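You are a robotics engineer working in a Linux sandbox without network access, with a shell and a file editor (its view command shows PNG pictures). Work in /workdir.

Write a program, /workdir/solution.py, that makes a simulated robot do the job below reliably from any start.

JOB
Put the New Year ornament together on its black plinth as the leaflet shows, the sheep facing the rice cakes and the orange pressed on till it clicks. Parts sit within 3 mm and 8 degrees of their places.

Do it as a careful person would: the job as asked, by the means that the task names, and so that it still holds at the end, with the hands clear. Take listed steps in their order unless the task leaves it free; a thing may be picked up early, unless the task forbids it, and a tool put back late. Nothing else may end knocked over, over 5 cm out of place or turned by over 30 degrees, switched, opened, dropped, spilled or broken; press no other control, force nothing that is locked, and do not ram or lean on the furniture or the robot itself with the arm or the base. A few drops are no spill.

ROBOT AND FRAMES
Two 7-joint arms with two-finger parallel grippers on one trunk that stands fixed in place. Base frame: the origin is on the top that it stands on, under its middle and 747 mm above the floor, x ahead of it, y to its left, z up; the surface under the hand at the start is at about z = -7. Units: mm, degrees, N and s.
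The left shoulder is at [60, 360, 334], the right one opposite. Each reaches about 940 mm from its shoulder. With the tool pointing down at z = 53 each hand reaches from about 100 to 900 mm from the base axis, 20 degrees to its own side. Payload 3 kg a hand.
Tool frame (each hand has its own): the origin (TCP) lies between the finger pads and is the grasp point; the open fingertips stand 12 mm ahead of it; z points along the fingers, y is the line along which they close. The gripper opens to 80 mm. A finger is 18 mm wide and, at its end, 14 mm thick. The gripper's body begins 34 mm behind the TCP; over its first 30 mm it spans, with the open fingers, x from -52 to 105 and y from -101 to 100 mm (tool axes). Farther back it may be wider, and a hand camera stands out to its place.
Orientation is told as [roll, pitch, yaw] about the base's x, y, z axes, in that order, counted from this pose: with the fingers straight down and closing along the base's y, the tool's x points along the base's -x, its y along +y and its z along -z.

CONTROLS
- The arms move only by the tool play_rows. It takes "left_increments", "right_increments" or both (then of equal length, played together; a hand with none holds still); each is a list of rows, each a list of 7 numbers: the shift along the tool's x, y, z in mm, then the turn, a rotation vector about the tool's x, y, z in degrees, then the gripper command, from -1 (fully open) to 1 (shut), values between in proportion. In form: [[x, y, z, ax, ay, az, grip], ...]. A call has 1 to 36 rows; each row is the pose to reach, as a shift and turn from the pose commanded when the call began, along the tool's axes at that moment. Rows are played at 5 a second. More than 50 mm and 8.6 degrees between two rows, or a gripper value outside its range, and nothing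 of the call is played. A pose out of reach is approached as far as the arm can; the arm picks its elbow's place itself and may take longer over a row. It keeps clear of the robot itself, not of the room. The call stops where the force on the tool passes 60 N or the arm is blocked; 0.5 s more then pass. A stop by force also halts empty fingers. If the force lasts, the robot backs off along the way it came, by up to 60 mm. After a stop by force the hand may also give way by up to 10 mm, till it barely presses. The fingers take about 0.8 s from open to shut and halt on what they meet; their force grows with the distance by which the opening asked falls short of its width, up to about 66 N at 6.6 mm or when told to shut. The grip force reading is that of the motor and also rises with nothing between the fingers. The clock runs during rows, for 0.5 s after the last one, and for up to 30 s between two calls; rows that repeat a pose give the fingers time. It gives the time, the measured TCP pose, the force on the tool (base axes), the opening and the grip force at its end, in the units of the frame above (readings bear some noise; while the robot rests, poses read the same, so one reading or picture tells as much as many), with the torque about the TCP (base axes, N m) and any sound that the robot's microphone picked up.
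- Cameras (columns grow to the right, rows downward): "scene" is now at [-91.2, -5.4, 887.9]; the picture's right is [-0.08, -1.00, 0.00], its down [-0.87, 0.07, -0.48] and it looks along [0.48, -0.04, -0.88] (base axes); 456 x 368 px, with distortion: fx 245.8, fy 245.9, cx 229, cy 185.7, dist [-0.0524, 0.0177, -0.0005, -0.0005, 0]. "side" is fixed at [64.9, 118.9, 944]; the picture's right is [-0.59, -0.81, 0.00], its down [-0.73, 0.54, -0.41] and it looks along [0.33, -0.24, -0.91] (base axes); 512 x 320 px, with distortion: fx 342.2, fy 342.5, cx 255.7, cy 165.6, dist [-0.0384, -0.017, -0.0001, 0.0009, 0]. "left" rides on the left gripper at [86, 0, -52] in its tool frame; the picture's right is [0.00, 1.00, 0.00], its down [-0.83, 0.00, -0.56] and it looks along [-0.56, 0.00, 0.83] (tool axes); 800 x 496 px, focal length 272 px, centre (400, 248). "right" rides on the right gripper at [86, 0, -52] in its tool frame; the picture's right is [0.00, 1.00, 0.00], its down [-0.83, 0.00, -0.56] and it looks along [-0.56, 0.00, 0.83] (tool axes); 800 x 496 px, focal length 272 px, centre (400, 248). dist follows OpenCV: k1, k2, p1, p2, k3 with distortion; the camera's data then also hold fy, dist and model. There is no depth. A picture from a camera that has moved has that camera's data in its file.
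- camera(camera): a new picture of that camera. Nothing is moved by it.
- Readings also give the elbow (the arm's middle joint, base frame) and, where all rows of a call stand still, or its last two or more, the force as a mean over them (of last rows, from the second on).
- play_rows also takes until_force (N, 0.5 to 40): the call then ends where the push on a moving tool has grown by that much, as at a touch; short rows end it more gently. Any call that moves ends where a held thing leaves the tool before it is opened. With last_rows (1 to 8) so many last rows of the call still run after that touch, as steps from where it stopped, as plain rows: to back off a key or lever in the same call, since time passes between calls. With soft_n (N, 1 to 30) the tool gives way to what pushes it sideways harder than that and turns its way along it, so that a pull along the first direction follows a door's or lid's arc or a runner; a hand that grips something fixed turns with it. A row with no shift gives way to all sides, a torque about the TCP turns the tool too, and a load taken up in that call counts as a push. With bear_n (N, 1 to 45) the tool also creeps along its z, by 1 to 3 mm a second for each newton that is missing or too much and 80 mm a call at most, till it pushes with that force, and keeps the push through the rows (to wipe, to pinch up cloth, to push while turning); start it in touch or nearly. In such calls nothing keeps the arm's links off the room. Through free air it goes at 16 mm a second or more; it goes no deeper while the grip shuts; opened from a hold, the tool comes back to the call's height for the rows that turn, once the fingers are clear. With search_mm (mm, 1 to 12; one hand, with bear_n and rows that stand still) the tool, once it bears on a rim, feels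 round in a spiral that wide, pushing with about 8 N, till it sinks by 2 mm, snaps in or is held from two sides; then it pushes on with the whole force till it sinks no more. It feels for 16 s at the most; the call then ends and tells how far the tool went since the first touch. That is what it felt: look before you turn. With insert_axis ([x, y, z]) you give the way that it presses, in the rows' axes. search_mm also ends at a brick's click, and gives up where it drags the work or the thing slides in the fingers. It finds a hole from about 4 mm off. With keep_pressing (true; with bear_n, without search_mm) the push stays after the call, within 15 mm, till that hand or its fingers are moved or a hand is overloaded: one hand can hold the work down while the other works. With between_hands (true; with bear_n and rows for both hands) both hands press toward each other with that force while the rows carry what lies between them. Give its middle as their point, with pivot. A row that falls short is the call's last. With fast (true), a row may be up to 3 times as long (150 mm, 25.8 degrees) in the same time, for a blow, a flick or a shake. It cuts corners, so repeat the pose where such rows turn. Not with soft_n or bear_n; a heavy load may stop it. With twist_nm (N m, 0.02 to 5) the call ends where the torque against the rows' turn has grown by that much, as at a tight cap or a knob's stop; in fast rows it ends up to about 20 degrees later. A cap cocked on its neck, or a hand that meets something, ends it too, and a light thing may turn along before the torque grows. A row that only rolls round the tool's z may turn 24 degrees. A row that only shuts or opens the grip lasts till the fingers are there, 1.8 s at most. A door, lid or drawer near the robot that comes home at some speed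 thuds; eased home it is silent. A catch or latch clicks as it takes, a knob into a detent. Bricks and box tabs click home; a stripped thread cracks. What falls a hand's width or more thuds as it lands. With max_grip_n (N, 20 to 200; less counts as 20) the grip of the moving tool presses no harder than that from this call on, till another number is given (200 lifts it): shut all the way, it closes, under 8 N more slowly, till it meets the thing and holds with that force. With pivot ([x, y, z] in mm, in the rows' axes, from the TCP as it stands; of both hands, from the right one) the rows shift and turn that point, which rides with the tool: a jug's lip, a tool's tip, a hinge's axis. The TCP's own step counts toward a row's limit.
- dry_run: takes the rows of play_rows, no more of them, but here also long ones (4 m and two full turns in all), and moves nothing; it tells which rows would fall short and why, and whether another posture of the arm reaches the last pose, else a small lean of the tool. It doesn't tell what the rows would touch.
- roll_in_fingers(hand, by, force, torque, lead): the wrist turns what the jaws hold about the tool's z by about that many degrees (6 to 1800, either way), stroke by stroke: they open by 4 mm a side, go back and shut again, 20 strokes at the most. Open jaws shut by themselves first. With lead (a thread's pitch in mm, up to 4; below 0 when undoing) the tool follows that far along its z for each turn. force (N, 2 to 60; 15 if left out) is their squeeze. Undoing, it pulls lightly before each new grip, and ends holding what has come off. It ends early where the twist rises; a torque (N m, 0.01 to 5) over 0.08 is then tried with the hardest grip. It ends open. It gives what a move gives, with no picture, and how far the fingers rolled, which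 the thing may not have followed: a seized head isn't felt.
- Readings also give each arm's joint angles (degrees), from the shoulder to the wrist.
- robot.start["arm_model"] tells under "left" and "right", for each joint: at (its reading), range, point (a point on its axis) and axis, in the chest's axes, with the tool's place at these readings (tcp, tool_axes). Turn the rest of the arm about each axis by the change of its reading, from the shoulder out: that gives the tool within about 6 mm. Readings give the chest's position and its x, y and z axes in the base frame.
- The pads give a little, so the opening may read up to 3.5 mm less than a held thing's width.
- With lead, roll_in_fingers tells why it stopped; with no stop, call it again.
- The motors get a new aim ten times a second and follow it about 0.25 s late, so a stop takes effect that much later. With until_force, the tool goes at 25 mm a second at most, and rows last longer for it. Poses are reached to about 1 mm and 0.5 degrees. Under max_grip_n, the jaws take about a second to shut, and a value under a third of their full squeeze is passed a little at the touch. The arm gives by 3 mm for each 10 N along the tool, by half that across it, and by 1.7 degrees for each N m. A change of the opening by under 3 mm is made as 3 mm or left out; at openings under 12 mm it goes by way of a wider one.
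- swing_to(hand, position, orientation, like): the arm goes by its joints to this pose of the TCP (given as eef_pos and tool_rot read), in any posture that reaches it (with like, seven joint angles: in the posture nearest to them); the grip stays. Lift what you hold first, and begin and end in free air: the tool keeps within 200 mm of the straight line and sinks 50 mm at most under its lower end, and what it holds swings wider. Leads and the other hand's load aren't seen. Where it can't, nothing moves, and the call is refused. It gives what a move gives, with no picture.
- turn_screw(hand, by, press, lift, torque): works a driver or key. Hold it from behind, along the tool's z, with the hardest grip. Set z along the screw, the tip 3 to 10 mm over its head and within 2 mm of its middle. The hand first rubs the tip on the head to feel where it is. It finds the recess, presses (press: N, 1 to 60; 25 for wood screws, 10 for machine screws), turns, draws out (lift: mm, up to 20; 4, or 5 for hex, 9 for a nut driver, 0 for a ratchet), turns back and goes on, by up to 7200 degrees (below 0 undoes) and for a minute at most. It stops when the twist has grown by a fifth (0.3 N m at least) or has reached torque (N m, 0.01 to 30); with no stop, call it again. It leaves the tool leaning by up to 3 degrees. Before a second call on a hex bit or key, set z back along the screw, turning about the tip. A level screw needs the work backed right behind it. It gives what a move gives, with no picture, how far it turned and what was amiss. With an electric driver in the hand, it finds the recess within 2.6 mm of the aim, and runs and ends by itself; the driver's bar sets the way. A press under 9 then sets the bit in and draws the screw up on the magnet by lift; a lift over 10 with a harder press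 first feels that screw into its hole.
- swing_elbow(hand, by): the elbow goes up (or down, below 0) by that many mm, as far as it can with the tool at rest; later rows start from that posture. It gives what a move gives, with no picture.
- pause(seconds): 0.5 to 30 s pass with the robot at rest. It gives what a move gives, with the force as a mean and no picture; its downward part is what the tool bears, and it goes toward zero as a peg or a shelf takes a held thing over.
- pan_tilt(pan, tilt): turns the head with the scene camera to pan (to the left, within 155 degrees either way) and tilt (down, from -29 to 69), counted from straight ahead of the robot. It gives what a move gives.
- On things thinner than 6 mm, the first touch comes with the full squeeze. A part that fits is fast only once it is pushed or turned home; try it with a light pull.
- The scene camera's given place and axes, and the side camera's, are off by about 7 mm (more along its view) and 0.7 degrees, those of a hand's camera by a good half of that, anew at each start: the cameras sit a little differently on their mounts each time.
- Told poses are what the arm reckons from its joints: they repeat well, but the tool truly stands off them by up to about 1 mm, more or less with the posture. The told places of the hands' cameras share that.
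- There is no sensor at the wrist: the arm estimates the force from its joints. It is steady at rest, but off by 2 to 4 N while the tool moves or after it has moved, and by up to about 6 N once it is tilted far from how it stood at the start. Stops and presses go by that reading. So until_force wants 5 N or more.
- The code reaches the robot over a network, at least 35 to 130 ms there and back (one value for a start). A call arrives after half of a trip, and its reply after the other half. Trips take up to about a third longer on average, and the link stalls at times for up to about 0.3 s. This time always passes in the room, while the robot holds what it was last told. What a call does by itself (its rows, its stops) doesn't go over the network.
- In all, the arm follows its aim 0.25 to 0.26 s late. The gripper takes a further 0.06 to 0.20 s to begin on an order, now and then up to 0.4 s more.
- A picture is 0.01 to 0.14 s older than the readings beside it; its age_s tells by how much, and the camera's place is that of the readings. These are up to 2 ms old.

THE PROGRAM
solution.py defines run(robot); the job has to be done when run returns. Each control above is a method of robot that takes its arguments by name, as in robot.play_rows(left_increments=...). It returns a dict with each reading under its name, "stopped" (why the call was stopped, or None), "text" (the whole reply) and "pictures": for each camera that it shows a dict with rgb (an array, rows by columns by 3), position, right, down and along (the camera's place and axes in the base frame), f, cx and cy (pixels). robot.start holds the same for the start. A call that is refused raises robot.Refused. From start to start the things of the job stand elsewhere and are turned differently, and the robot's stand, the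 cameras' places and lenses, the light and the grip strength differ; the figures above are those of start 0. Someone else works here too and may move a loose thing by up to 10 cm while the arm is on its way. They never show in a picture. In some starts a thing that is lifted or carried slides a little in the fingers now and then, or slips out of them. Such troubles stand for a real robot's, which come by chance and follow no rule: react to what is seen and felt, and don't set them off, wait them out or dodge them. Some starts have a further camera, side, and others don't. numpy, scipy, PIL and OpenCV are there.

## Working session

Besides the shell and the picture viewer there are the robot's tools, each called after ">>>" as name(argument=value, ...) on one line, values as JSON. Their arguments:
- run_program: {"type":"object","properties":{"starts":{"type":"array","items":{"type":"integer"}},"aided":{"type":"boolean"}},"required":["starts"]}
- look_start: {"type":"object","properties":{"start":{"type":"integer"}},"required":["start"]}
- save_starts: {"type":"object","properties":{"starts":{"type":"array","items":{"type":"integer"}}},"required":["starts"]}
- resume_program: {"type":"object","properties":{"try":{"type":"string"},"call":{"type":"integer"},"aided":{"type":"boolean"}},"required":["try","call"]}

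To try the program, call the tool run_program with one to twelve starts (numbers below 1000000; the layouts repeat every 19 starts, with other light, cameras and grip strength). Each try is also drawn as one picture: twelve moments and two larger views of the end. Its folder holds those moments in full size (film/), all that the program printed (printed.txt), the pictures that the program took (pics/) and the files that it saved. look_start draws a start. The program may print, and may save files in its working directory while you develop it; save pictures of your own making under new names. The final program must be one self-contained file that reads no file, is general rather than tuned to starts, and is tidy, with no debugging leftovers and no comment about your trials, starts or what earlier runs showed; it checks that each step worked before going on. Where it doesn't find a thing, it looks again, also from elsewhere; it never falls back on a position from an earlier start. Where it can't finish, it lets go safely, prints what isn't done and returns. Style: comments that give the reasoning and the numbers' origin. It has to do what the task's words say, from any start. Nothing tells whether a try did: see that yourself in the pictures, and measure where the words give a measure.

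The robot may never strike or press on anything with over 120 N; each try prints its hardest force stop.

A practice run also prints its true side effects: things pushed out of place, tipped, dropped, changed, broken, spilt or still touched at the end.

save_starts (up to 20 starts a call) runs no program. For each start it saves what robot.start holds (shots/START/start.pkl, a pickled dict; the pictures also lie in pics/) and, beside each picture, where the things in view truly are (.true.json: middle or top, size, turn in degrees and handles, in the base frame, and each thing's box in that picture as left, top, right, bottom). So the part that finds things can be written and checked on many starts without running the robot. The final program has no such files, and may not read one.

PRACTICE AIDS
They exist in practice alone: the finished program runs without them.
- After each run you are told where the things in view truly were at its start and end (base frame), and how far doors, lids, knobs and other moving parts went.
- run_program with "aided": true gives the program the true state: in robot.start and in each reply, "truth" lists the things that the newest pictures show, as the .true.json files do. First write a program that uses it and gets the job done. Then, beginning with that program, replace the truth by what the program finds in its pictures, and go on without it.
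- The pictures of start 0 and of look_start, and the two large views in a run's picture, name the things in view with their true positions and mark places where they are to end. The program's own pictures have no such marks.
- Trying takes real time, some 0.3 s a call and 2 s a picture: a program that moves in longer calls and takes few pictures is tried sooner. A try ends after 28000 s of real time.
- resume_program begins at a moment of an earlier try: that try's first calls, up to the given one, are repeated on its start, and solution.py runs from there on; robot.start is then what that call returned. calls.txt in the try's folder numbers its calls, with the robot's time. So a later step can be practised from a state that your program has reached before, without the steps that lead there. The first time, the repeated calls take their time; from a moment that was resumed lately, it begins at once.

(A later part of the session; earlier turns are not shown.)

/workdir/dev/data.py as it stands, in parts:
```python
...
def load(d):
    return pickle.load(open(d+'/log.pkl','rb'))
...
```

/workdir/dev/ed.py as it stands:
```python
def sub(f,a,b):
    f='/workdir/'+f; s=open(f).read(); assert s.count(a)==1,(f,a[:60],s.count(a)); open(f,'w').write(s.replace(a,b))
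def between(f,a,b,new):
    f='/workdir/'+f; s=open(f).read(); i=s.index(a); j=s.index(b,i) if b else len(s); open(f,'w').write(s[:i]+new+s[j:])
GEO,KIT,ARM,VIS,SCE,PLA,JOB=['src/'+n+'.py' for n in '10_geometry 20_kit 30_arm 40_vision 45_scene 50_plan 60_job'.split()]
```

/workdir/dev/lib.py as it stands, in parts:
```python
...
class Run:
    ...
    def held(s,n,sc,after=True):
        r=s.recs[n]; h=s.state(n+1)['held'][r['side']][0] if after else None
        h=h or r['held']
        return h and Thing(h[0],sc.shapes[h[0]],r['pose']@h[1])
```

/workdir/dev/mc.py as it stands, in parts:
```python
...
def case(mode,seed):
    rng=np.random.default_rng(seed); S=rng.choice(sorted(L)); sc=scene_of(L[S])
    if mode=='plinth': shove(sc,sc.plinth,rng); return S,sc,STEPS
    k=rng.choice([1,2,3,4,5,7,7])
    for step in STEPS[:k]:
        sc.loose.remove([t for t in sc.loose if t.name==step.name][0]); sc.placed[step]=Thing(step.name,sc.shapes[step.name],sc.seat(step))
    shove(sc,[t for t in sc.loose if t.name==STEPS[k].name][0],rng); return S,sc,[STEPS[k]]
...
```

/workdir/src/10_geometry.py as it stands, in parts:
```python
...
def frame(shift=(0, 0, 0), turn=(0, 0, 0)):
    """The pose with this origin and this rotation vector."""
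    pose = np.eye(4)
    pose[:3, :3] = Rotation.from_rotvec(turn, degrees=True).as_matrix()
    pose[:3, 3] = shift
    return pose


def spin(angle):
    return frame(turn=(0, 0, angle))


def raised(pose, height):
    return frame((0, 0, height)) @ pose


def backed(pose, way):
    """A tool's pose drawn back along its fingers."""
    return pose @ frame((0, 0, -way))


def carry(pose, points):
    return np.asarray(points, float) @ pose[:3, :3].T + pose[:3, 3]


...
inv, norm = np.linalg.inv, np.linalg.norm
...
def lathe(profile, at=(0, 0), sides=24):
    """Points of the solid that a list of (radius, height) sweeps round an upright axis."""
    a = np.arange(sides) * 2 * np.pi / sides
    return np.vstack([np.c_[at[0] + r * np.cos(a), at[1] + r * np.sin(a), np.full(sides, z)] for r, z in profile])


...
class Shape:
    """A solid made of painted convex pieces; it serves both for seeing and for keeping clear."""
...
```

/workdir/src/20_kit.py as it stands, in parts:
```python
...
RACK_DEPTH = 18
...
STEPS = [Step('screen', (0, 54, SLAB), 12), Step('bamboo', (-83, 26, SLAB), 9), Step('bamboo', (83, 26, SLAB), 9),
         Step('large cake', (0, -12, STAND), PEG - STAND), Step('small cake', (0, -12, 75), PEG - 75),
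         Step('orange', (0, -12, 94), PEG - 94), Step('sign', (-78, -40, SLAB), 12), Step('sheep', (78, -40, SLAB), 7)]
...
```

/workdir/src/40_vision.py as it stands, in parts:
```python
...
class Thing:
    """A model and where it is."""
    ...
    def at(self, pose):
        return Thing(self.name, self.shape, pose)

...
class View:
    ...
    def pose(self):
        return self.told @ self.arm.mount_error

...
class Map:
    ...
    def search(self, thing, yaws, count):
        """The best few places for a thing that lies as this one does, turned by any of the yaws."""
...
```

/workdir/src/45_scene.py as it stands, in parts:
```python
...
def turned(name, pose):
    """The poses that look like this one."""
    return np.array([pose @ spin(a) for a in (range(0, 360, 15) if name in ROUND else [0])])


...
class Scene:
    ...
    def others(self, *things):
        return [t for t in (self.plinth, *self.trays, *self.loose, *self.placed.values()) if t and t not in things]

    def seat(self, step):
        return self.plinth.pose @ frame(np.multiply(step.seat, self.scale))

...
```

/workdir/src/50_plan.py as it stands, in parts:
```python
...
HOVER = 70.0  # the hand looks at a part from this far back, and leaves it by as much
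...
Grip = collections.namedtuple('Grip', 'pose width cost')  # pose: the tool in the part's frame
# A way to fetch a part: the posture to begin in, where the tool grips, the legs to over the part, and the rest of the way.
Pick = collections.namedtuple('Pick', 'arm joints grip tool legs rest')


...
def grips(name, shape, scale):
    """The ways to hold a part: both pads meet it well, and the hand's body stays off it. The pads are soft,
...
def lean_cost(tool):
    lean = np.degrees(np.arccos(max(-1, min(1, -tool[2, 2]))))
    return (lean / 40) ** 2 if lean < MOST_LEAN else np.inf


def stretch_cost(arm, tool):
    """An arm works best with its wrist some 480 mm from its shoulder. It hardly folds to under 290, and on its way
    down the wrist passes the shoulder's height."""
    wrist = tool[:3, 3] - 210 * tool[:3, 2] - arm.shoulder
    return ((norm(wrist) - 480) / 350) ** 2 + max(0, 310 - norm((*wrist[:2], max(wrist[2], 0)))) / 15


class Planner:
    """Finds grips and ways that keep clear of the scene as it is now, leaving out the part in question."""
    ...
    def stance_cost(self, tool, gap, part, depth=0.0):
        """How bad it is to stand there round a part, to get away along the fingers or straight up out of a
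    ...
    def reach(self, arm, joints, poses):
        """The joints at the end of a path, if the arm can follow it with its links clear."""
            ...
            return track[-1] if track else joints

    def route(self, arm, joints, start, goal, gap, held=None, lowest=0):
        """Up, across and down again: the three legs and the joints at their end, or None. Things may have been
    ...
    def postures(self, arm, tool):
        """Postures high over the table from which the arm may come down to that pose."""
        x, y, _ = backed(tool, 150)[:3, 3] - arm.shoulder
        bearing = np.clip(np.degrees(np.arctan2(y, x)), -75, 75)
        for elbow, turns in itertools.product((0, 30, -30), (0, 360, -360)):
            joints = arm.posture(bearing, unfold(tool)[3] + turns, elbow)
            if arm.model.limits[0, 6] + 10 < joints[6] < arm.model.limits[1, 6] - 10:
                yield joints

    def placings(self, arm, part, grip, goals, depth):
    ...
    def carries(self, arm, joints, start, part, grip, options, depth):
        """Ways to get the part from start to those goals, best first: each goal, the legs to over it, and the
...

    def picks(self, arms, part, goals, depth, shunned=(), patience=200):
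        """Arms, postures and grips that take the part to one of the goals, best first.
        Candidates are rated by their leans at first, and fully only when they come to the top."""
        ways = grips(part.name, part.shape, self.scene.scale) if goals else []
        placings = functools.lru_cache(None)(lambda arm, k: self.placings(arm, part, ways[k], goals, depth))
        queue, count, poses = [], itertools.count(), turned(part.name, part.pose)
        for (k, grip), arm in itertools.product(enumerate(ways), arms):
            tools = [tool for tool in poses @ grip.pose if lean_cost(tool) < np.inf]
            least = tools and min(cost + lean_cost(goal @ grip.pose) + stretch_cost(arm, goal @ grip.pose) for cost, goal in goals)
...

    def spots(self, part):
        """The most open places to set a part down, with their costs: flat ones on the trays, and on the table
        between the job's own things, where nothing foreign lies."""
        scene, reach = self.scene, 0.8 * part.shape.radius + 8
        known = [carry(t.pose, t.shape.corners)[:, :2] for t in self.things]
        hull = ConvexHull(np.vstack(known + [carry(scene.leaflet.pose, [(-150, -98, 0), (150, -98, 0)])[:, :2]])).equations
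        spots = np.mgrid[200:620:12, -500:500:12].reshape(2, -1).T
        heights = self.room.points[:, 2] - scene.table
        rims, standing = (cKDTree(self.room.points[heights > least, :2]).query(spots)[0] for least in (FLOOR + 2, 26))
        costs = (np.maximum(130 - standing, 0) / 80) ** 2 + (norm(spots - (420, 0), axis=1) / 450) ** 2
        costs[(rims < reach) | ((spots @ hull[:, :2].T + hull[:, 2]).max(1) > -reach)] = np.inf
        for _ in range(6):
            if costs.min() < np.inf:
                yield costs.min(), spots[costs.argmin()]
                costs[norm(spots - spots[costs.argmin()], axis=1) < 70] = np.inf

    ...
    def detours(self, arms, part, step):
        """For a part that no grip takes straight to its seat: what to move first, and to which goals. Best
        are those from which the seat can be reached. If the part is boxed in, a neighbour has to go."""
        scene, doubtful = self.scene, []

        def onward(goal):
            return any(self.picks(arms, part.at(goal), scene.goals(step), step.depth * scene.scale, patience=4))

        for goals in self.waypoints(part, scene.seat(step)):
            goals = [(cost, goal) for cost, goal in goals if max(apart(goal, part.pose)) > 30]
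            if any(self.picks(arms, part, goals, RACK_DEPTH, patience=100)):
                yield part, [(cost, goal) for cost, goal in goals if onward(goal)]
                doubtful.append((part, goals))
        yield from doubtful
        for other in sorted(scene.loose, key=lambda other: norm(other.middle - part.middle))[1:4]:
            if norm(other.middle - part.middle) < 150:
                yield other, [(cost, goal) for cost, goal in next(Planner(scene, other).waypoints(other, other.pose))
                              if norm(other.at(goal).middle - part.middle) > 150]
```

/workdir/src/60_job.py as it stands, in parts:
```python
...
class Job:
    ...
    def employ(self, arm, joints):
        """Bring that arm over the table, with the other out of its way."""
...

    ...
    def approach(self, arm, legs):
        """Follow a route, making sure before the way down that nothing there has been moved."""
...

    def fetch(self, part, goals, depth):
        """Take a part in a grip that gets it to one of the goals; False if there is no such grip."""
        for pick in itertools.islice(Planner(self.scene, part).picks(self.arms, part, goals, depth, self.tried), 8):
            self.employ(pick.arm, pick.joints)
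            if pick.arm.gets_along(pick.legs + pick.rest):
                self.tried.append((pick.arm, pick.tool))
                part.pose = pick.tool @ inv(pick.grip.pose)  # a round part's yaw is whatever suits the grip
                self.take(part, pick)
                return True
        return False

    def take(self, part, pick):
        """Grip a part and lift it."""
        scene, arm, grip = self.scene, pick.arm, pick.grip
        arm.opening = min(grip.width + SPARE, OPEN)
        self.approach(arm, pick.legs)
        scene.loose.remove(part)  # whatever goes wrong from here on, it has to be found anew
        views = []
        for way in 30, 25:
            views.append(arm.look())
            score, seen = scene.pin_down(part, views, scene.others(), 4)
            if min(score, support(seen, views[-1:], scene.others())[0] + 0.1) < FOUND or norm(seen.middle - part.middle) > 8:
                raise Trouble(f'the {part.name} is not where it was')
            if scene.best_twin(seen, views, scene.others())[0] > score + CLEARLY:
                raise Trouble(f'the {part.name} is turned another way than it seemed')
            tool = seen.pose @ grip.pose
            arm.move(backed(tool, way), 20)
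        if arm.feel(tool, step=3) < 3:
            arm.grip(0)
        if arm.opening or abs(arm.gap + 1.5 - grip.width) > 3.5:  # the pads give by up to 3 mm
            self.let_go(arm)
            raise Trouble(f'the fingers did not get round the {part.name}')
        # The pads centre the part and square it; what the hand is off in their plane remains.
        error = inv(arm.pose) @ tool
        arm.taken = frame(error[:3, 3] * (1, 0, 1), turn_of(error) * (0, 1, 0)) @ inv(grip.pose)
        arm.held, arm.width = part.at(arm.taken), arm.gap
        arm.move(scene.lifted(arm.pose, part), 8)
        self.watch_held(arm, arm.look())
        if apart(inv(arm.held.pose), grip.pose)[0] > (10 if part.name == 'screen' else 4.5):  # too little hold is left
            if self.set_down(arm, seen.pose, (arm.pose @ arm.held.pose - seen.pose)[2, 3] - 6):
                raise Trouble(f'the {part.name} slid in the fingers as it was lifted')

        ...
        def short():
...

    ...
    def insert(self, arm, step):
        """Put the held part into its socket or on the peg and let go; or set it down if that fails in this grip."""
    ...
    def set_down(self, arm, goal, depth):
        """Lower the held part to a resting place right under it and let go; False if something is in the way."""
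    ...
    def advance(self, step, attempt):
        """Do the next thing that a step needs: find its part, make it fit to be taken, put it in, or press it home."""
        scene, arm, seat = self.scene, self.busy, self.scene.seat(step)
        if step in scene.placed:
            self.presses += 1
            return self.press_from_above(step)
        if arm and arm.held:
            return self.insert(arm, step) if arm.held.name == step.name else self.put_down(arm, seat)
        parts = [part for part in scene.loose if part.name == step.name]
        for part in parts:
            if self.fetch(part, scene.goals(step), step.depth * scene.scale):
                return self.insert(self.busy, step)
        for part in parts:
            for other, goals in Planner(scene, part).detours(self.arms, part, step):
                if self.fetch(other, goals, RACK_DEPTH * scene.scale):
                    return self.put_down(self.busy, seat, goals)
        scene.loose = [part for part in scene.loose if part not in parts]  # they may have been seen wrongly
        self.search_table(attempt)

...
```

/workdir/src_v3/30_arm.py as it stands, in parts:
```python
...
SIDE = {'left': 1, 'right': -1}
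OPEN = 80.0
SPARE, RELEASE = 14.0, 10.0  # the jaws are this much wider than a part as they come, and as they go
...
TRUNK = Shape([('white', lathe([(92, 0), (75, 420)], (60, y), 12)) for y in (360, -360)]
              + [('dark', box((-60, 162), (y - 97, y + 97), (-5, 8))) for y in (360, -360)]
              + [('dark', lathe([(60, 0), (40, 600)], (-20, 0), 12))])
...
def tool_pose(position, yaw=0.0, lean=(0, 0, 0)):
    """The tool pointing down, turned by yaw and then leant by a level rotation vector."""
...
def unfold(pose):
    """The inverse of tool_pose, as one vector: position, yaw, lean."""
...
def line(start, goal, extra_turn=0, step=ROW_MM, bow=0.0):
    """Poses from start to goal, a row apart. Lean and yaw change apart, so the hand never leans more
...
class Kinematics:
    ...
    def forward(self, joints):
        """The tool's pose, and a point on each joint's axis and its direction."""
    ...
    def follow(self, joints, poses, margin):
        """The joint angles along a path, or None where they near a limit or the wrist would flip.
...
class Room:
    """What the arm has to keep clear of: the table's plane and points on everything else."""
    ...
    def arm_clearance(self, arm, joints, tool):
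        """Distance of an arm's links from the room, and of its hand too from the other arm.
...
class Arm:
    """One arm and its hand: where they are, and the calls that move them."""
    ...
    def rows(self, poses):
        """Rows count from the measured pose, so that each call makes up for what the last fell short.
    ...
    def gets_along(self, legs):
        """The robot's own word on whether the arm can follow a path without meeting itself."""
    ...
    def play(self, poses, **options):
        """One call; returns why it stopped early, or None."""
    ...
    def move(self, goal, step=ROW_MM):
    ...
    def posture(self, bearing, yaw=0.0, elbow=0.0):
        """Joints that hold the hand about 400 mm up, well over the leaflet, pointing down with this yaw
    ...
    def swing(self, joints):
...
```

```bash
cd /workdir && cat dev/mc.py dev/ed.py dev/lib.py dev/whypick.py; ls runs
```

```text
# mc.py mode seed n : planner Monte-Carlo. mode part: the step's part is moved; mode plinth: the plinth is moved first
exec(open('/workdir/dev/lib.py').read())
import os
st=pickle.load(open('/workdir/shots/0/start.pkl','rb')); arms=[Arm(NS(start=st),s) for s in SIDE]
F='/workdir/dev/layouts.pkl'
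if not os.path.exists(F):
    L={}
    for d in sorted(glob.glob('/workdir/runs/01[2346]_*')):
        R=Run(d.split('/')[-1]); n=[k for k,r in enumerate(R.recs) if r['held']][0]; s=R.state(n-3)
        if len(s['loose'])==8: L[int(d.split('start')[1])%19]=s
    pickle.dump(L,open(F,'wb'))
L=pickle.load(open(F,'rb'))
def free(sc,t,others):
    pts=carry(t.pose,t.shape.cloud[::3]); pts=pts[pts[:,2]>t.bottom+1.5]
    if TRUNK.distance(pts).min()<5 or pts[:,0].min()<90: return False
    for o in others+[Thing('easel',sc.shapes['easel'],sc.leaflet.pose)]:
        if o.shape.distance(carry(inv(o.pose),pts)).min()<1: return False
    return True
def shove(sc,t,rng):
    for _ in range(50):
        c=t.at(frame(carry(spin(rng.uniform(0,360)),(rng.uniform(45,100),0,0)))@t.pose)
        if free(sc,c,sc.others(t)) and abs(sc.grounded(c).bottom-c.bottom)<2.5: t.pose=c.pose; return True
def solve(sc,step):
    log=''
    for attempt in range(4):
        c=[t for t in sc.loose if t.name==step.name]
        for part in c:
            if next(Planner(sc,part).picks(arms,part,sc.goals(step),step.depth*sc.scale),None):
                sc.loose.remove(part); return log
        pk=None
        for part in c:
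            for o,goals in Planner(sc,part).detours(arms,part,step):
                pk=goals and next(Planner(sc,o).picks(arms,o,goals,17),None)
                if pk: break
            if pk: break
        if not pk: break
        o.pose=Planner(sc,o).placings(pk.arm,o,pk.grip,goals,17)[0][1]; log+='[%s]'%o.name[:3]
    sc.loose.remove(c[0]); return log+'NONE'
def case(mode,seed):
    rng=np.random.default_rng(seed); S=rng.choice(sorted(L)); sc=scene_of(L[S])
    if mode=='plinth': shove(sc,sc.plinth,rng); return S,sc,STEPS
    k=rng.choice([1,2,3,4,5,7,7])
    for step in STEPS[:k]:
        sc.loose.remove([t for t in sc.loose if t.name==step.name][0]); sc.placed[step]=Thing(step.name,sc.shapes[step.name],sc.seat(step))
    shove(sc,[t for t in sc.loose if t.name==STEPS[k].name][0],rng); return S,sc,[STEPS[k]]
if __name__=='__main__' and len(sys.argv)>2:
  for seed in eval(sys.argv[2]):
    t0=time.time(); S,sc,steps=case(sys.argv[1],seed); out=[]
    for step in steps:
        at=[t for t in sc.loose if t.name==step.name][0].middle[:2].round(); r=solve(sc,step); sc.placed[step]=Thing(step.name,sc.shapes[step.name],sc.seat(step))
        if r: out.append(f'{step.name} {at} {r}')
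    print(seed,'L%d'%S,'plinth',sc.plinth.middle[:2].round(),round(heading(sc.plinth.pose)),'; '.join(out) or 'ok',round(time.time()-t0),flush=True)
def sub(f,a,b):
    f='/workdir/'+f; s=open(f).read(); assert s.count(a)==1,(f,a[:60],s.count(a)); open(f,'w').write(s.replace(a,b))
def between(f,a,b,new):
    f='/workdir/'+f; s=open(f).read(); i=s.index(a); j=s.index(b,i) if b else len(s); open(f,'w').write(s[:i]+new+s[j:])
GEO,KIT,ARM,VIS,SCE,PLA,JOB=['src/'+n+'.py' for n in '10_geometry 20_kit 30_arm 40_vision 45_scene 50_plan 60_job'.split()]
import sys,glob,time,pickle; sys.path.insert(0,'/workdir/dev')
for _f in sorted(glob.glob('/workdir/src/*.py')): exec(compile(open(_f).read(),_f,'exec'))
np.set_printoptions(precision=2,suppress=True,linewidth=170)
from types import SimpleNamespace as NS
class FakeArm:
    def __init__(s,side): s.side=side; s.mount_error=np.eye(4); s.held=None
def mkview(l,arm):
    arm.pose,arm.gap=l['pose'],l['gap']; v=View(l['pic'],arm); v.tag=l.get('tag'); return v
vec=lambda M:np.r_[M[:3,3],turn_of(M)]
def oldsets():
    CAL,PL,_=pickle.load(open('/workdir/dev/cal.pkl','rb')); out=[]
    FN={'screen':'goldscreen','bamboo':'bamboodecoration','large cake':'largecake','small cake':'smallcake','orange':'woodenorange','sign':'greetingsign','sheep':'claysheep'}
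    for d,cal in CAL:
        log,truth=pickle.load(open(f'/workdir/{d}/log.pkl','rb')); arms={s:FakeArm(s) for s in SIDE}
        for s in SIDE: arms[s].mount_error=cal[s]@frame(turn=(-.5/272*57.3,0,0))
        pl=[p for p in PL if p[0]==d][0]
        things=[('plinth',pl[1])]+[(n,P) for n,f in FN.items() for dd,P,s in pickle.load(open(f'/workdir/dev/fit_{f}.pkl','rb'))[1] if dd==d]
        out.append(NS(d=d,views=[mkview(l,arms[l['side']]) for l in log[1:]],truth=truth,scale=pl[2],table=pl[1][2,3],things=things,arms=arms))
    return out
def draw(view,things,sc=3,pad=15,full=False,others=()):
    px=np.vstack([view.project(Edges(t,view,1,others,1.5).points) for t in things]+[view.project(things[0].middle)[None]])
    lo=np.clip(px.min(0)-pad,0,(780,480)).astype(int); hi=np.maximum(px.max(0)+pad,lo+10).astype(int)
    if full: lo,hi=np.array([0,0]),np.array([800,496])
    im=view.rgb[lo[1]:hi[1],lo[0]:hi[0]]; im=np.clip(im*min(2,240/np.percentile(im,99)),0,255).astype('u1')
    im=cv2.resize(im,None,fx=sc,fy=sc,interpolation=cv2.INTER_CUBIC)
    for p in (px-lo+.5)*sc-.5: cv2.circle(im,tuple(np.round(p).astype(int).tolist()),0 if sc<5 else 1,(0,255,255),-1)
    return np.ascontiguousarray(im[::-1,::-1])
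def sheet(ims,out,width=1600):
    rows=[];cur=[];w=0
    for im in ims:
        if cur and w+im.shape[1]>width: rows.append(cur);cur=[];w=0
        cur.append(im);w+=im.shape[1]
    rows.append(cur); W=max(sum(i.shape[1] for i in r) for r in rows)
    S=np.zeros((sum(max(i.shape[0] for i in r) for r in rows),W,3),'u1');y=0
    for r in rows:
        x=0
        for i in r: S[y:y+i.shape[0],x:x+i.shape[1]]=i;x+=i.shape[1]
        y+=max(i.shape[0] for i in r)
    cv2.imwrite(out,S[...,::-1])
TN={'gold screen':'screen','bamboo decoration':'bamboo','large rice cake':'large cake','small rice cake':'small cake','wooden orange':'orange','greeting sign':'sign','clay sheep':'sheep','ornament plinth':'plinth','ornament leaflet':'leaflet','rice cake board':'sign tray','gold screen board':'screen tray'}
def truth_of(S):
    import json
    out={}
    for f in glob.glob(f'/workdir/shots/{S}/pics/*.true.json'):
        for t in json.load(open(f))['things']: out[(t['name'],tuple(t['centre']))]=t
    return list(out.values())
def true_scene(truth):
    sc=Scene(); pl=[t for t in truth if t['name']=='ornament plinth'][0]
    sc.table=pl['foot_top_z'][0]; sc.resize(pl['size'][0]/220)
    for t in truth:
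        n=TN.get(t['name'])
        if not n: continue
        th=sc.new(n,(0,t['tilt'],0) if n=='orange' else (t['tilt'],0,0))
        P=spin(t['yaw'])@th.pose; P[:2,3]=0; m=carry(P,th.shape.middle) if n!='leaflet' else np.zeros(3)
        P[:2,3]=np.array(t['centre'][:2])-m[:2]; P[2,3]+=t['foot_top_z'][0]-sc.table if n!='leaflet' else 0
        if n=='leaflet': P[2,3]=sc.table
        th.pose=P
        if n=='plinth': sc.plinth=th
        elif n=='leaflet': sc.leaflet=th
        elif 'tray' in n: sc.trays.append(th)
        else: sc.loose.append(th)
    return sc
def scene_of(st):
    sc=Scene(); sc.table=st['table']; sc.resize(st['scale']); T=lambda d:d and Thing(d[0],sc.shapes[d[0]],d[1].copy())
    sc.leaflet,sc.plinth=T(st['leaflet']),T(st['plinth']); sc.trays,sc.loose,pl=[[*map(T,st[k])] for k in ('trays','loose','placed')]; sc.placed=dict(zip(st.get('steps') and [STEPS[k] for k in st['steps']] or STEPS,pl))
    return sc
class Run:
    def __init__(s,d):
        s.d=d; s.recs,s.end=pickle.load(open(f'/workdir/runs/{d}/views.pkl','rb')); s.arms={k:FakeArm(k) for k in SIDE}
        for k in SIDE: s.arms[k].mount_error=s.end['mounts'][k]
    def view(s,n):
        r=s.recs[n]; v=mkview({**r,'pic':{**r['pic'],'rgb':cv2.imdecode(np.fromfile(f'/workdir/runs/{s.d}/views/{n}.bin','u1'),1)}},s.arms[r['side']]); v.n=n; return v
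    def state(s,n): return s.recs[n]['state'] if n<len(s.recs) else s.end
    def scene(s,n): return scene_of(s.state(n))
    def held(s,n,sc,after=True):
        r=s.recs[n]; h=s.state(n+1)['held'][r['side']][0] if after else None
        h=h or r['held']
        return h and Thing(h[0],sc.shapes[h[0]],r['pose']@h[1])
# whypick.py RUN view name : why picks finds nothing
exec(open('/workdir/dev/lib.py').read())
d,n,name=sys.argv[1],int(sys.argv[2]),sys.argv[3]; R=Run(d); sc=R.scene(n)
st=pickle.load(open('shots/0/start.pkl','rb')); arms=[Arm(NS(start=st),s) for s in SIDE]
print(arms[0].model.limits)
print([(t.name,t.middle.round()) for t in sc.others()])
if len(sys.argv)>4: x,y,a=map(float,sys.argv[4:7]); sc.loose=[t for t in sc.loose if t.name!=name]+[sc.grounded(sc.new(name).at(frame((x,y,0))@spin(a)))]
part=[t for t in sc.loose if t.name==name][0]; step=[s for s in STEPS if s not in sc.placed][0]; P=Planner(sc,part)
ways=grips(part.name,part.shape,sc.scale); C=collections.Counter()
for arm in arms:
  for g in ways:
    for tool in turned(name,part.pose)[::2]@g.pose:
        if lean_cost(tool)==np.inf: continue
        key=(arm.side,round(angle_between(tool[:3,2],-UP)))+(() if name in ROUND else (round(unfold(tool)[3]),))
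        if P.stance_cost(tool,min(g.width+SPARE,OPEN),part)==np.inf: C[key+('stance',)]+=1; continue
        hover=backed(tool,HOVER); why='nopost'
        for j in P.postures(arm,tool):
            s=arm.model.forward(j)[0]
            way=P.route(arm,j,s,hover,g.width+SPARE)
            if not way:
                a,b=raised(s,0),raised(hover,max(0,190-hover[2,3])); path=line(a,b)+line(b,hover)
                tr=arm.model.follow(j,path,-50)
                if why=='nopost':
                  why='route-flip'
                  if tr is not None:
                    tr=np.array(tr); bad=np.flatnonzero(((tr<arm.model.limits[0]+4)|(tr>arm.model.limits[1]-4)).any(0))
                    why='route-limit%s'%bad if len(bad) else 'route-clear' if min(P.room.arm_clearance(arm,q,p) for q,p in zip(tr,path))<5 else 'route-other'
                continue
            if P.reach(arm,way[1],line(hover,tool)) is None: why='down'; continue
            why='ok'; break
        C[key+(why,)]+=1
for k in sorted(C): print(k,C[k])
006_start0
007_start1
007_start10
007_start13
007_start15
007_start16
007_start2
007_start3
007_start4
007_start6
007_start8
008_start0
009_start0
010_start0
010_start3
011_start10
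011_start3
011_start4
011_start5
011_start6
011_start8
012_start10
012_start4
012_start5
012_start8
013_start1
013_start2
013_start7
013_start9
014_start11
014_start12
014_start13
014_start14
014_start15
014_start7
015_start13
016_start16
016_start17
016_start18
016_start19
016_start20
016_start21
016_start22
016_start23
```

```bash
cd /workdir && cp -r src src_v4 && cat > /tmp/e1.py <<'EOF'
import sys; sys.path.insert(0,'/workdir/dev')
from ed import *
sub(PLA,'''# A way to fetch a part: the posture to begin in, where the tool grips, the legs to over the part, and the rest of the way.
Pick = collections.namedtuple('Pick', 'arm joints grip tool legs rest')
''','''# A way to fetch a part: the posture to begin in, where the tool grips and how wide the jaws come there,
# the legs to over the part, and the rest of the way.
Pick = collections.namedtuple('Pick', 'arm joints grip tool opening legs rest')
''')
sub(PLA,'''            if arm.model.limits[0, 6] + 10 < joints[6] < arm.model.limits[1, 6] - 10:
                yield joints
''','''            roll = np.clip(joints[6], *arm.model.limits[:, 6] + (10, -10))
            if abs(roll - joints[6]) < 40:  # the other joints can make up for that much
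                yield np.r_[joints[:6], roll]
''')
between(PLA,'''    def picks(self''','''    def spots(''','''    def picks(self, arms, part, goals, depth, shunned=(), patience=200, askew=False):
        """Arms, postures and grips that take the part to one of the goals, best first. Candidates are rated by their
        leans at first, and fully only when they come to the top. With askew, the jaws may also come at the sheep
        off its square and turn it as they shut; that hold is good enough for moving it aside."""
        ways = grips(part.name, part.shape, self.scene.scale) if goals else []
        placings = functools.lru_cache(None)(lambda arm, k: self.placings(arm, part, ways[k], goals, depth))
        queue, count, poses = [], itertools.count(), [(0, pose) for pose in turned(part.name, part.pose)]
        if askew and part.name == 'sheep':
            poses += [(abs(a), frame(part.middle) @ spin(a) @ frame(-part.middle) @ part.pose) for a in (-30, -15, 15, 30)]
        for (k, grip), arm in itertools.product(enumerate(ways), arms):
            tools = [(twist, pose @ grip.pose) for twist, pose in poses if not twist or grip.width < 30]
            tools = [(twist, tool) for twist, tool in tools if lean_cost(tool) < np.inf]
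            least = tools and min(cost + lean_cost(goal @ grip.pose) + stretch_cost(arm, goal @ grip.pose) for cost, goal in goals)
            queue += [(grip.cost + twist / 6 + least + lean_cost(tool) + stretch_cost(arm, tool), next(count), least, 0,
                       (arm, k, tool, min(grip.width + twist / 3 + SPARE, OPEN))) for twist, tool in tools if least < np.inf]
        heapq.heapify(queue)
        failed = list(shunned) * 2
        while queue and len(failed) < 2 * len(shunned) + patience:
            cost, _, assumed, counted, candidate = heapq.heappop(queue)
            arm, k, tool, opening = candidate
            # What is like a failed try comes later.
            cost += sum(other is arm and np.trace(pose[:3, :3].T @ tool[:3, :3]) > 2.5 for other, pose in failed[counted:])
            if assumed is not None:
                cost += self.stance_cost(tool, opening, part)
                cost += placings(arm, k)[0][0] - assumed if cost < np.inf and placings(arm, k) else np.inf
            if cost == np.inf:
                continue
            if queue and cost > queue[0][0]:
                heapq.heappush(queue, (cost, next(count), None, len(failed), candidate))
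                continue
            failed.append((arm, tool))
            hover, lifted = backed(tool, HOVER), self.scene.lifted(tool, part)
            down_and_up = [line(hover, tool), line(tool, lifted)]
            for joints in self.postures(arm, tool):
                way = self.route(arm, joints, arm.model.forward(joints)[0], hover, opening)
                end = self.reach(arm, way[1], sum(down_and_up, [])) if way else None
                onward = end is not None and next(self.carries(arm, end, lifted, part, ways[k], placings(arm, k), depth), None)
                if onward:
                    yield Pick(arm, joints, ways[k], tool, opening, way[0], down_and_up + onward[1] + onward[2])
                    break

''')
sub(PLA,"if any(self.picks(arms, part, goals, RACK_DEPTH, patience=100)):","if any(self.picks(arms, part, goals, RACK_DEPTH, patience=100, askew=True)):")
between(JOB,'''    def fetch(self''','''        self.approach(arm, pick.legs)''','''    def fetch(self, part, goals, depth, askew=False):
        """Take a part in a grip that gets it to one of the goals; False if there is no such grip."""
        picks = Planner(self.scene, part).picks(self.arms, part, goals, depth, self.tried, askew=askew)
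        for pick in itertools.islice(picks, 8):
            self.employ(pick.arm, pick.joints)
            if pick.arm.gets_along(pick.legs + pick.rest):
                self.tried.append((pick.arm, pick.tool))
                self.take(part, pick)
                return True
        return False

    def take(self, part, pick):
        """Grip a part and lift it."""
        scene, arm, grip = self.scene, pick.arm, pick.grip
        arm.opening = pick.opening
''')
sub(JOB,"            tool = seen.pose @ grip.pose\n","            tool = seen.pose @ inv(part.pose) @ pick.tool\n")
sub(JOB,"        if arm.opening or abs(arm.gap + 1.5 - grip.width) > 3.5:  # the pads give by up to 3 mm\n",
"        if arm.opening or not grip.width - 5 < arm.gap < pick.opening - SPARE + 2:  # the pads give by up to 3.5 mm\n")
sub(JOB,'''            if self.set_down(arm, seen.pose, (arm.pose @ arm.held.pose - seen.pose)[2, 3] - 6):''',
'''            if self.set_down(arm, tool @ inv(grip.pose), (arm.pose @ arm.held.pose - seen.pose)[2, 3] - 6):''')
sub(JOB,"if self.fetch(other, goals, RACK_DEPTH * scene.scale):","if self.fetch(other, goals, RACK_DEPTH * scene.scale, askew=True):")
sub('dev/mc.py',"picks(arms,o,goals,17),None)","picks(arms,o,goals,17,askew=True),None)")
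EOF
python3 /tmp/e1.py; export OMP_NUM_THREADS=1 OPENBLAS_NUM_THREADS=1
(timeout 550 python3 dev/mc.py part '[14,40]' > /tmp/mc1.txt 2>&1 &) ; timeout 550 python3 dev/mc.py plinth '[2]'; sleep 5; cat /tmp/mc1.txt
```

```text
2 L16 plinth [224. 156.] 17 screen [ 294. -154.] [scr][scr][scr][scr]NONE 226
14 L2 plinth [287. -88.] 165 sheep [ 238. -189.] NONE 13
40 L12 plinth [261.  -6.] -127 sheep [ 159. -136.] [she] 89
```

```bash
cd /workdir && export OMP_NUM_THREADS=1 OPENBLAS_NUM_THREADS=1; cat > /tmp/q.py <<'EOF'
exec(open('/workdir/dev/lib.py').read())
st=pickle.load(open('/workdir/shots/0/start.pkl','rb')); arms=[Arm(NS(start=st),s) for s in SIDE]
a=arms[0]; print(a.model.limits)
for q2,q4 in (-30,137),(-15,132),(-15,125),(-10,125),(-5,120),(0,115):
    q=a.posture(90); q[1]=q2;q[3]=q4;q[5]=180-q2-q4
    P,pts,ax=a.model.forward(q); print(q2,q4,unfold(P),pts[2],pts[3],pts[5])
EOF
python3 /tmp/q.py; grep -n "no way" -B6 -A3 runs/016_start21/trace.txt | cut -c1-220 | head -40
```

```text
[[-164.  -99. -164.    6. -164.  -33. -209.]
 [ 164.   99.  164.  174.  164.  179.  119.]]
-30 137 [ 60.43 752.71 408.66  -0.03  -0.01   0.01   0.  ] [ 60.19 202.04 607.78] [ 60.22 273.47 649.07] [ 60.36 664.78 615.69]
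-15 132 [ 60.47 825.44 352.87  -0.03  -0.01   0.     0.  ] [ 60.22 278.25 639.33] [ 60.25 357.94 660.73] [ 60.39 737.51 559.91]
-15 125 [ 60.48 834.89 399.88  -0.03  -0.01   0.     0.  ] [ 60.22 278.25 639.33] [ 60.25 357.94 660.73] [ 60.4  746.96 606.92]
-10 125 [ 60.49 857.2  365.11  -0.03  -0.01   0.     0.  ] [ 60.23 305.16 645.29] [ 60.26 386.41 659.67] [ 60.41 769.27 572.15]
-5 120 [ 60.5  885.47 361.57  -0.03  -0.01   0.     0.  ] [ 60.24 332.5  648.88] [ 60.27 414.69 656.12] [ 60.42 797.54 568.61]
0 115 [ 60.52 913.33 355.58  -0.03  -0.01   0.     0.  ] [ 60.26 360.04 650.08] [ 60.29 442.54 650.13] [ 60.44 825.4  562.61]
```

```bash
cd /workdir && export OMP_NUM_THREADS=1 OPENBLAS_NUM_THREADS=1; grep -n "no way" runs/016_start21/printed.txt | cut -c1-400; grep -n "swing_to" runs/016_start21/calls.txt | tail -12 | cut -c1-260
cat > dev/top.py <<'EOF'
def topview(sc,out,extra=()):
    im=np.full((700,1100,3),255,'u1'); P=lambda p:np.c_[550-p[:,1],650-p[:,0]].round().astype(int)
    for t in [Thing('easel',sc.shapes['easel'],sc.leaflet.pose),Thing('t',TRUNK,np.eye(4))]+sc.others()+list(extra):
        for pc in t.shape.pieces: cv2.polylines(im,[cv2.convexHull(P(carry(t.pose,pc)))],True,(0,0,255) if t in sc.loose else (0,150,0) if t in extra else (90,90,90),1)
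    cv2.imwrite(out,im[100:,150:950])
EOF
cat > /tmp/q.py <<'EOF'
import sys; sys.argv=['x']
exec(open('/workdir/dev/mc.py').read()); exec(open('/workdir/dev/top.py').read())
S,sc,steps=case('part',14); topview(sc,'/tmp/a.png')
S,sc,steps=case('plinth',2); topview(sc,'/tmp/b.png')
cv2.imwrite('v/a.png',np.hstack([cv2.imread('/tmp/a.png'),cv2.imread('/tmp/b.png')]))
EOF
python3 /tmp/q.py
```

```text
2:sheep: it found no way there; nothing moved
584:584 829.1 s swing_to
585:585 833.6 s swing_to
614:614 863.7 s swing_to
615:615 869.0 s swing_to
646:646 902.4 s swing_to
647:647 906.7 s swing_to
674:674 942.2 s swing_to
699:699 976.6 s swing_to
700:700 982.5 s swing_to
727:727 1035.1 s swing_to
728:728 1040.4 s swing_to
747:747 1060.8 s swing_to
```

View /workdir/v/a.png

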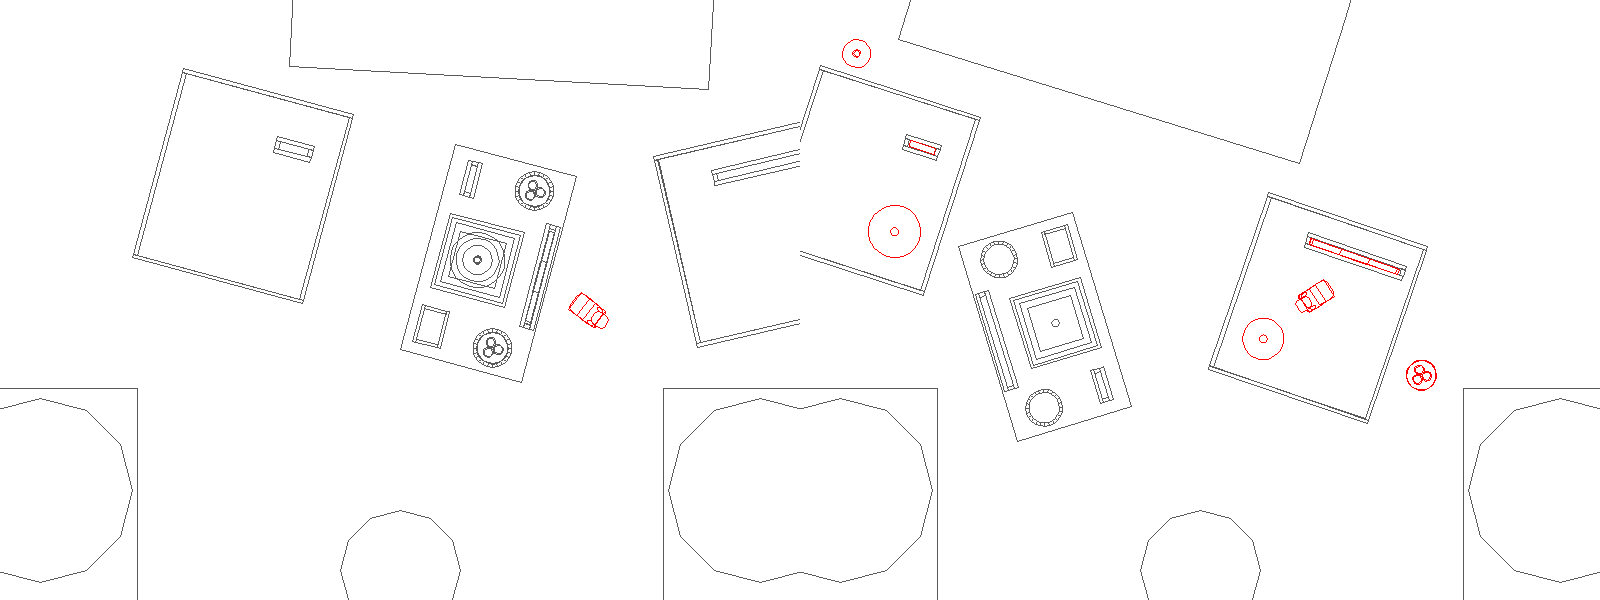

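```bash
cd /workdir && export OMP_NUM_THREADS=1 OPENBLAS_NUM_THREADS=1; cat >> dev/top.py <<'EOF'
def why(sc,part,poses,depth=0,spare=SPARE):
  P=Planner(sc,part); ways=grips(part.name,part.shape,sc.scale); C=collections.Counter()
  for arm in arms:
    for g in ways:
      for pose in poses:
        tool=pose@g.pose
        if lean_cost(tool)==np.inf: continue
        key=(arm.side,round(unfold(tool)[3]),round(np.degrees(np.arcsin(tool[2,0]))))
        if P.stance_cost(tool,min(g.width+spare,OPEN),part.at(pose),depth)==np.inf: continue
        if any(k[:3]==key for k in C): continue
        hover=backed(tool,HOVER); whys=set()
        for j in P.postures(arm,tool):
            s=arm.model.forward(j)[0]
            way=P.route(arm,j,s,hover,g.width+spare)
            if way and P.reach(arm,way[1],line(hover,tool)) is not None: whys.add('OK'); continue
            a,b=raised(s,0),raised(hover,max(0,190-hover[2,3])); path=line(a,b)+line(b,hover)+line(hover,tool)
            tr=arm.model.follow(j,path,-50)
            if tr is None: whys.add('flip'); continue
            tr=np.array(tr); bad=np.flatnonzero(((tr<arm.model.limits[0]+4)|(tr>arm.model.limits[1]-4)).any(0))
            c=min(P.room.arm_clearance(arm,q,p) for q,p in zip(tr,path))
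            whys.add('limit%s'%(bad+1) if len(bad) else 'clear%d'%c if c<5 else 'other')
        C[key+(' '.join(sorted(whys)),)]+=1
  for k in sorted(C): print(k)
EOF
cat > /tmp/q.py <<'EOF'
import sys; sys.argv=['x']
exec(open('/workdir/dev/mc.py').read()); exec(open('/workdir/dev/top.py').read())
S,sc,steps=case('part',14); part=sc.loose[0]; why(sc,part,[part.pose@spin(a) for a in (-30,-15,0,15,30)],spare=22)
print()
S,sc,steps=case('plinth',2); part=[t for t in sc.loose if t.name=='screen'][0]; why(sc,part,[sc.seat(STEPS[0])],12,10); print(); why(sc,part,[part.pose])
EOF
python3 /tmp/q.py
```

```text
('left', -68, 45, 'clear-34 clear-35 clear-37')
('left', -68, 60, 'flip')
('left', -53, 60, 'flip')
('left', 37, -15, 'limit[7]')
('left', 52, -15, 'limit[7]')
('left', 67, -30, 'clear-65 limit[7]')
('left', 67, -15, 'clear-27 limit[7]')
('left', 82, -30, 'clear-39 limit[7]')
('left', 82, -15, 'clear-12 clear-21 limit[7]')
('right', -68, 45, 'limit[4]')
('right', -68, 60, 'limit[4]')
('right', -53, 60, 'OK')
('right', 37, -15, 'limit[4 6]')
('right', 52, -15, 'limit[4 6]')
('right', 67, -30, 'flip')
('right', 67, -15, 'flip limit[4 6]')
('right', 82, -30, 'limit[4 6]')
('right', 82, -15, 'flip limit[1 4 6]')

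('left', -163, -30, 'limit[4]')
('left', -163, -15, 'limit[4]')
('left', -163, 0, 'limit[4]')
('left', -163, 15, 'limit[4]')
('left', -163, 30, 'limit[4]')
('left', 17, -30, 'limit[4 7] limit[4]')
('left', 17, -15, 'limit[4]')
('left', 17, 0, 'limit[4]')
('left', 17, 15, 'limit[4]')
('left', 17, 30, 'limit[4]')
('right', -163, -30, 'OK')
('right', -163, -15, 'clear-20')
('right', -163, 0, 'clear-26 clear-35')
('right', -163, 15, 'clear-14 clear-44')
('right', -163, 30, 'OK clear-50')
('right', 17, -30, 'OK limit[7]')
('right', 17, -15, 'clear-14 clear-44')
('right', 17, 0, 'clear-21 clear-35')
('right', 17, 15, 'clear-15')
('right', 17, 30, 'OK')

('left', -109, -30, 'OK')
('left', -109, -15, 'OK')
('left', -109, 0, 'OK')
('left', -109, 15, 'OK')
('left', -109, 30, 'clear-7')
('left', 71, -30, 'clear-13 limit[7]')
('left', 71, -15, 'OK limit[7]')
('left', 71, 0, 'limit[7]')
('left', 71, 15, 'OK flip limit[7]')
('left', 71, 30, 'OK flip')
('right', -109, -30, 'OK')
('right', -109, -15, 'OK')
('right', -109, 0, 'limit[4 7]')
('right', -109, 15, 'flip limit[4 7]')
('right', -109, 30, 'flip limit[4 6 7] limit[4]')
('right', 71, -30, 'limit[4 6]')
('right', 71, -15, 'flip limit[4]')
('right', 71, 0, 'limit[4]')
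('right', 71, 15, 'OK')
('right', 71, 30, 'OK')
```

```bash
cd /workdir && cat dev/build.sh; cat > /tmp/exp.py <<'EOF'


def run(robot):
    import pickle
    np.set_printoptions(precision=0,suppress=True,linewidth=170)
    L,R=arms=[Arm(robot,s) for s in SIDE]
    def parked(a):
        q=a.posture(90*SIDE[a.side]); q[[1,3,5]]=-5,120,65; return q
    for a in arms: a.move(raised(a.pose,max(0,365-a.pose[2,3])))
    for a in arms: a.swing(parked(a)); print(a.joints)
    L.swing(L.posture(-70,10)); print(L.joints)
    L.move(tool_pose((238,-189,230),10)); print(L.joints)
    for yaw in range(26,110,16):
        L.play(line(L.pose,tool_pose((238,-189,230),yaw))); print(yaw,unfold(L.pose),L.joints,L.reply['stopped'])
    L.move(tool_pose((238,-189,230),10)); L.move(tool_pose((300,0,380),10)); L.swing(parked(L))
    out=[]
    for yaw0 in 20,110,200,-50:
      R.swing(R.posture(70,yaw0))
      for x,y,lean in itertools.product((150,190,230),(160,210,260,310),(0,)):
        goal=tool_pose((x,y,120),yaw0); legs=[line(R.pose,raised(goal,100)),line(raised(goal,100),goal)]
        stride = sum(map(len, legs)) // 34 + 1
        t=robot.dry_run(**R.rows([p for leg in legs for p in leg[::-stride][::-1]]))['text']
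        out.append((x,y,yaw0,R.joints,legs,t))
    pickle.dump(out,open('dry.pkl','wb'))
EOF
dev/build.sh /tmp/exp.py
```

```text
#!/bin/sh
cd /workdir; cat src/*.py $@ > solution.py; python3 -m py_compile solution.py
```

>>> run_program(starts=[7])

```text
start 7: the program ran to its end; ended at 58 s after 67 calls; force stops 0; side effects: none; picture: runs/017_start7/film.png
truly, at the start (base frame, mm): 
truly, at the end (base frame, mm): ornament plinth middle [278.0, -16.0, 45.0], turned 173.0 degrees; large rice cake middle [269.0, 157.0, 11.0], turned -95.0 degrees; small rice cake middle [322.0, -306.0, 9.0], turned -102.0 degrees; gold screen middle [418.0, -391.0, 56.0], turned -102.0 degrees; bamboo decoration middle [331.0, 258.0, 39.0], turned 36.0 degrees; bamboo decoration middle [390.0, -198.0, 33.0], turned -123.0 degrees; greeting sign middle [361.0, 150.0, 31.0], turned -95.0 degrees; clay sheep middle [324.0, -212.0, 14.0], turned 22.0 degrees; wooden orange middle [205.0, 243.0, 6.0], turned -31.0 degrees
[-84.  -5.  -6. 120.  -1.  65. -90.]
[-80.  -5. -10. 120.  -1.  65. -89.]
[ 67. -30.   2. 137.   1.  73.  79.]
[ 66.  12.   6. 120.  -2.  49.  83.]
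26 [ 238. -189.  231.   26.   -0.    0.    0.] [ 67.  12.   5. 119.  -1.  49.  99.] None
42 [ 238. -189.  230.   42.    0.   -0.    0.] [ 68.  12.   4. 119.  -2.  49. 115.] None
58 [ 238. -189.  230.   58.   -0.    0.    0.] [118.  17. -48. 119.  17.  50. 118.] None
74 [ 238. -189.  230.   74.    0.   -0.    0.] [140.  37. -75. 117.  42.  60. 119.] None
90 [ 238. -189.  230.   78.    0.   -0.    0.] [142.  44. -80. 116.  49.  65. 118.] None
106 [ 238. -189.  230.   78.    0.   -0.    0.] [142.  44. -80. 116.  49.  65. 118.] None
```

```bash
cd /workdir && export OMP_NUM_THREADS=1 OPENBLAS_NUM_THREADS=1; cat > /tmp/q.py <<'EOF'
exec(open('/workdir/dev/lib.py').read())
st=pickle.load(open('/workdir/shots/0/start.pkl','rb')); arms=[Arm(NS(start=st),s) for s in SIDE]; R=arms[1]
old=WAITING
new=Shape([('white', lathe([(85, -160), (85, 160)], sides=12)[:, [2, 0, 1]] + (60, 360, 334)),
                 ('white', np.vstack([lathe([(85, 334)], (60, 360), 12), lathe([(125, 620), (100, 730)], (60, 380), 12)]))])
room=Room(-5,[np.array([[900,0,0.]])])
for x,y,yaw,q,legs,t in pickle.load(open('runs/017_start7/dry.pkl','rb')):
    path=sum(legs,[]); tr=R.model.follow(q,path,0); c=[]
    for WAITING in old,new:
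        c.append(tr and round(min(room.arm_clearance(R,j,p) for j,p in zip(tr,path))))
    m=re.search(r'would fall short.*',t)
    print(x,y,yaw,c,'other arm' if 'other arm' in t else m and m.group(0)[:110])
EOF
python3 /tmp/q.py
```

```text
150 160 20 [11, 11] None
150 210 20 [-38, -38] other arm
150 260 20 [-75, -75] other arm
150 310 20 [-80, -80] other arm
190 160 20 [11, 11] None
190 210 20 [-38, -38] other arm
190 260 20 [-73, -73] other arm
190 310 20 [-75, -75] other arm
230 160 20 [11, 11] None
230 210 20 [-24, -24] None
230 260 20 [-51, -51] other arm
230 310 20 [-55, -55] other arm
150 160 110 [11, 11] None
150 210 110 [8, 10] None
150 260 110 [-30, -30] other arm
150 310 110 [-76, -76] other arm
190 160 110 [36, 36] None
190 210 110 [16, 16] None
190 260 110 [-30, -30] other arm
190 310 110 [-62, -62] other arm
230 160 110 [53, 53] None
230 210 110 [17, 17] None
230 260 110 [-17, -17] None
230 310 110 [-41, -41] other arm
150 160 200 [8, 8] None
150 210 200 [-40, -40] other arm
150 260 200 [-74, -74] other arm
150 310 200 [-77, -77] other arm
190 160 200 [8, 8] None
190 210 200 [-37, -37] other arm
190 260 200 [-70, -70] other arm
190 310 200 [-77, -77] other arm
230 160 200 [8, 8] None
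230 210 200 [-25, -25] None
230 260 200 [-51, -51] other arm
230 310 200 [-56, -56] other arm
150 160 -50 [None, None] None
150 210 -50 [None, None] other arm
150 260 -50 [None, None] other arm
150 310 -50 [None, None] other arm
190 160 -50 [None, None] None
190 210 -50 [None, None] None
190 260 -50 [None, None] other arm
190 310 -50 [None, None] other arm
230 160 -50 [None, None] None
230 210 -50 [None, None] None
230 260 -50 [None, None] other arm
230 310 -50 [None, None] other arm
```

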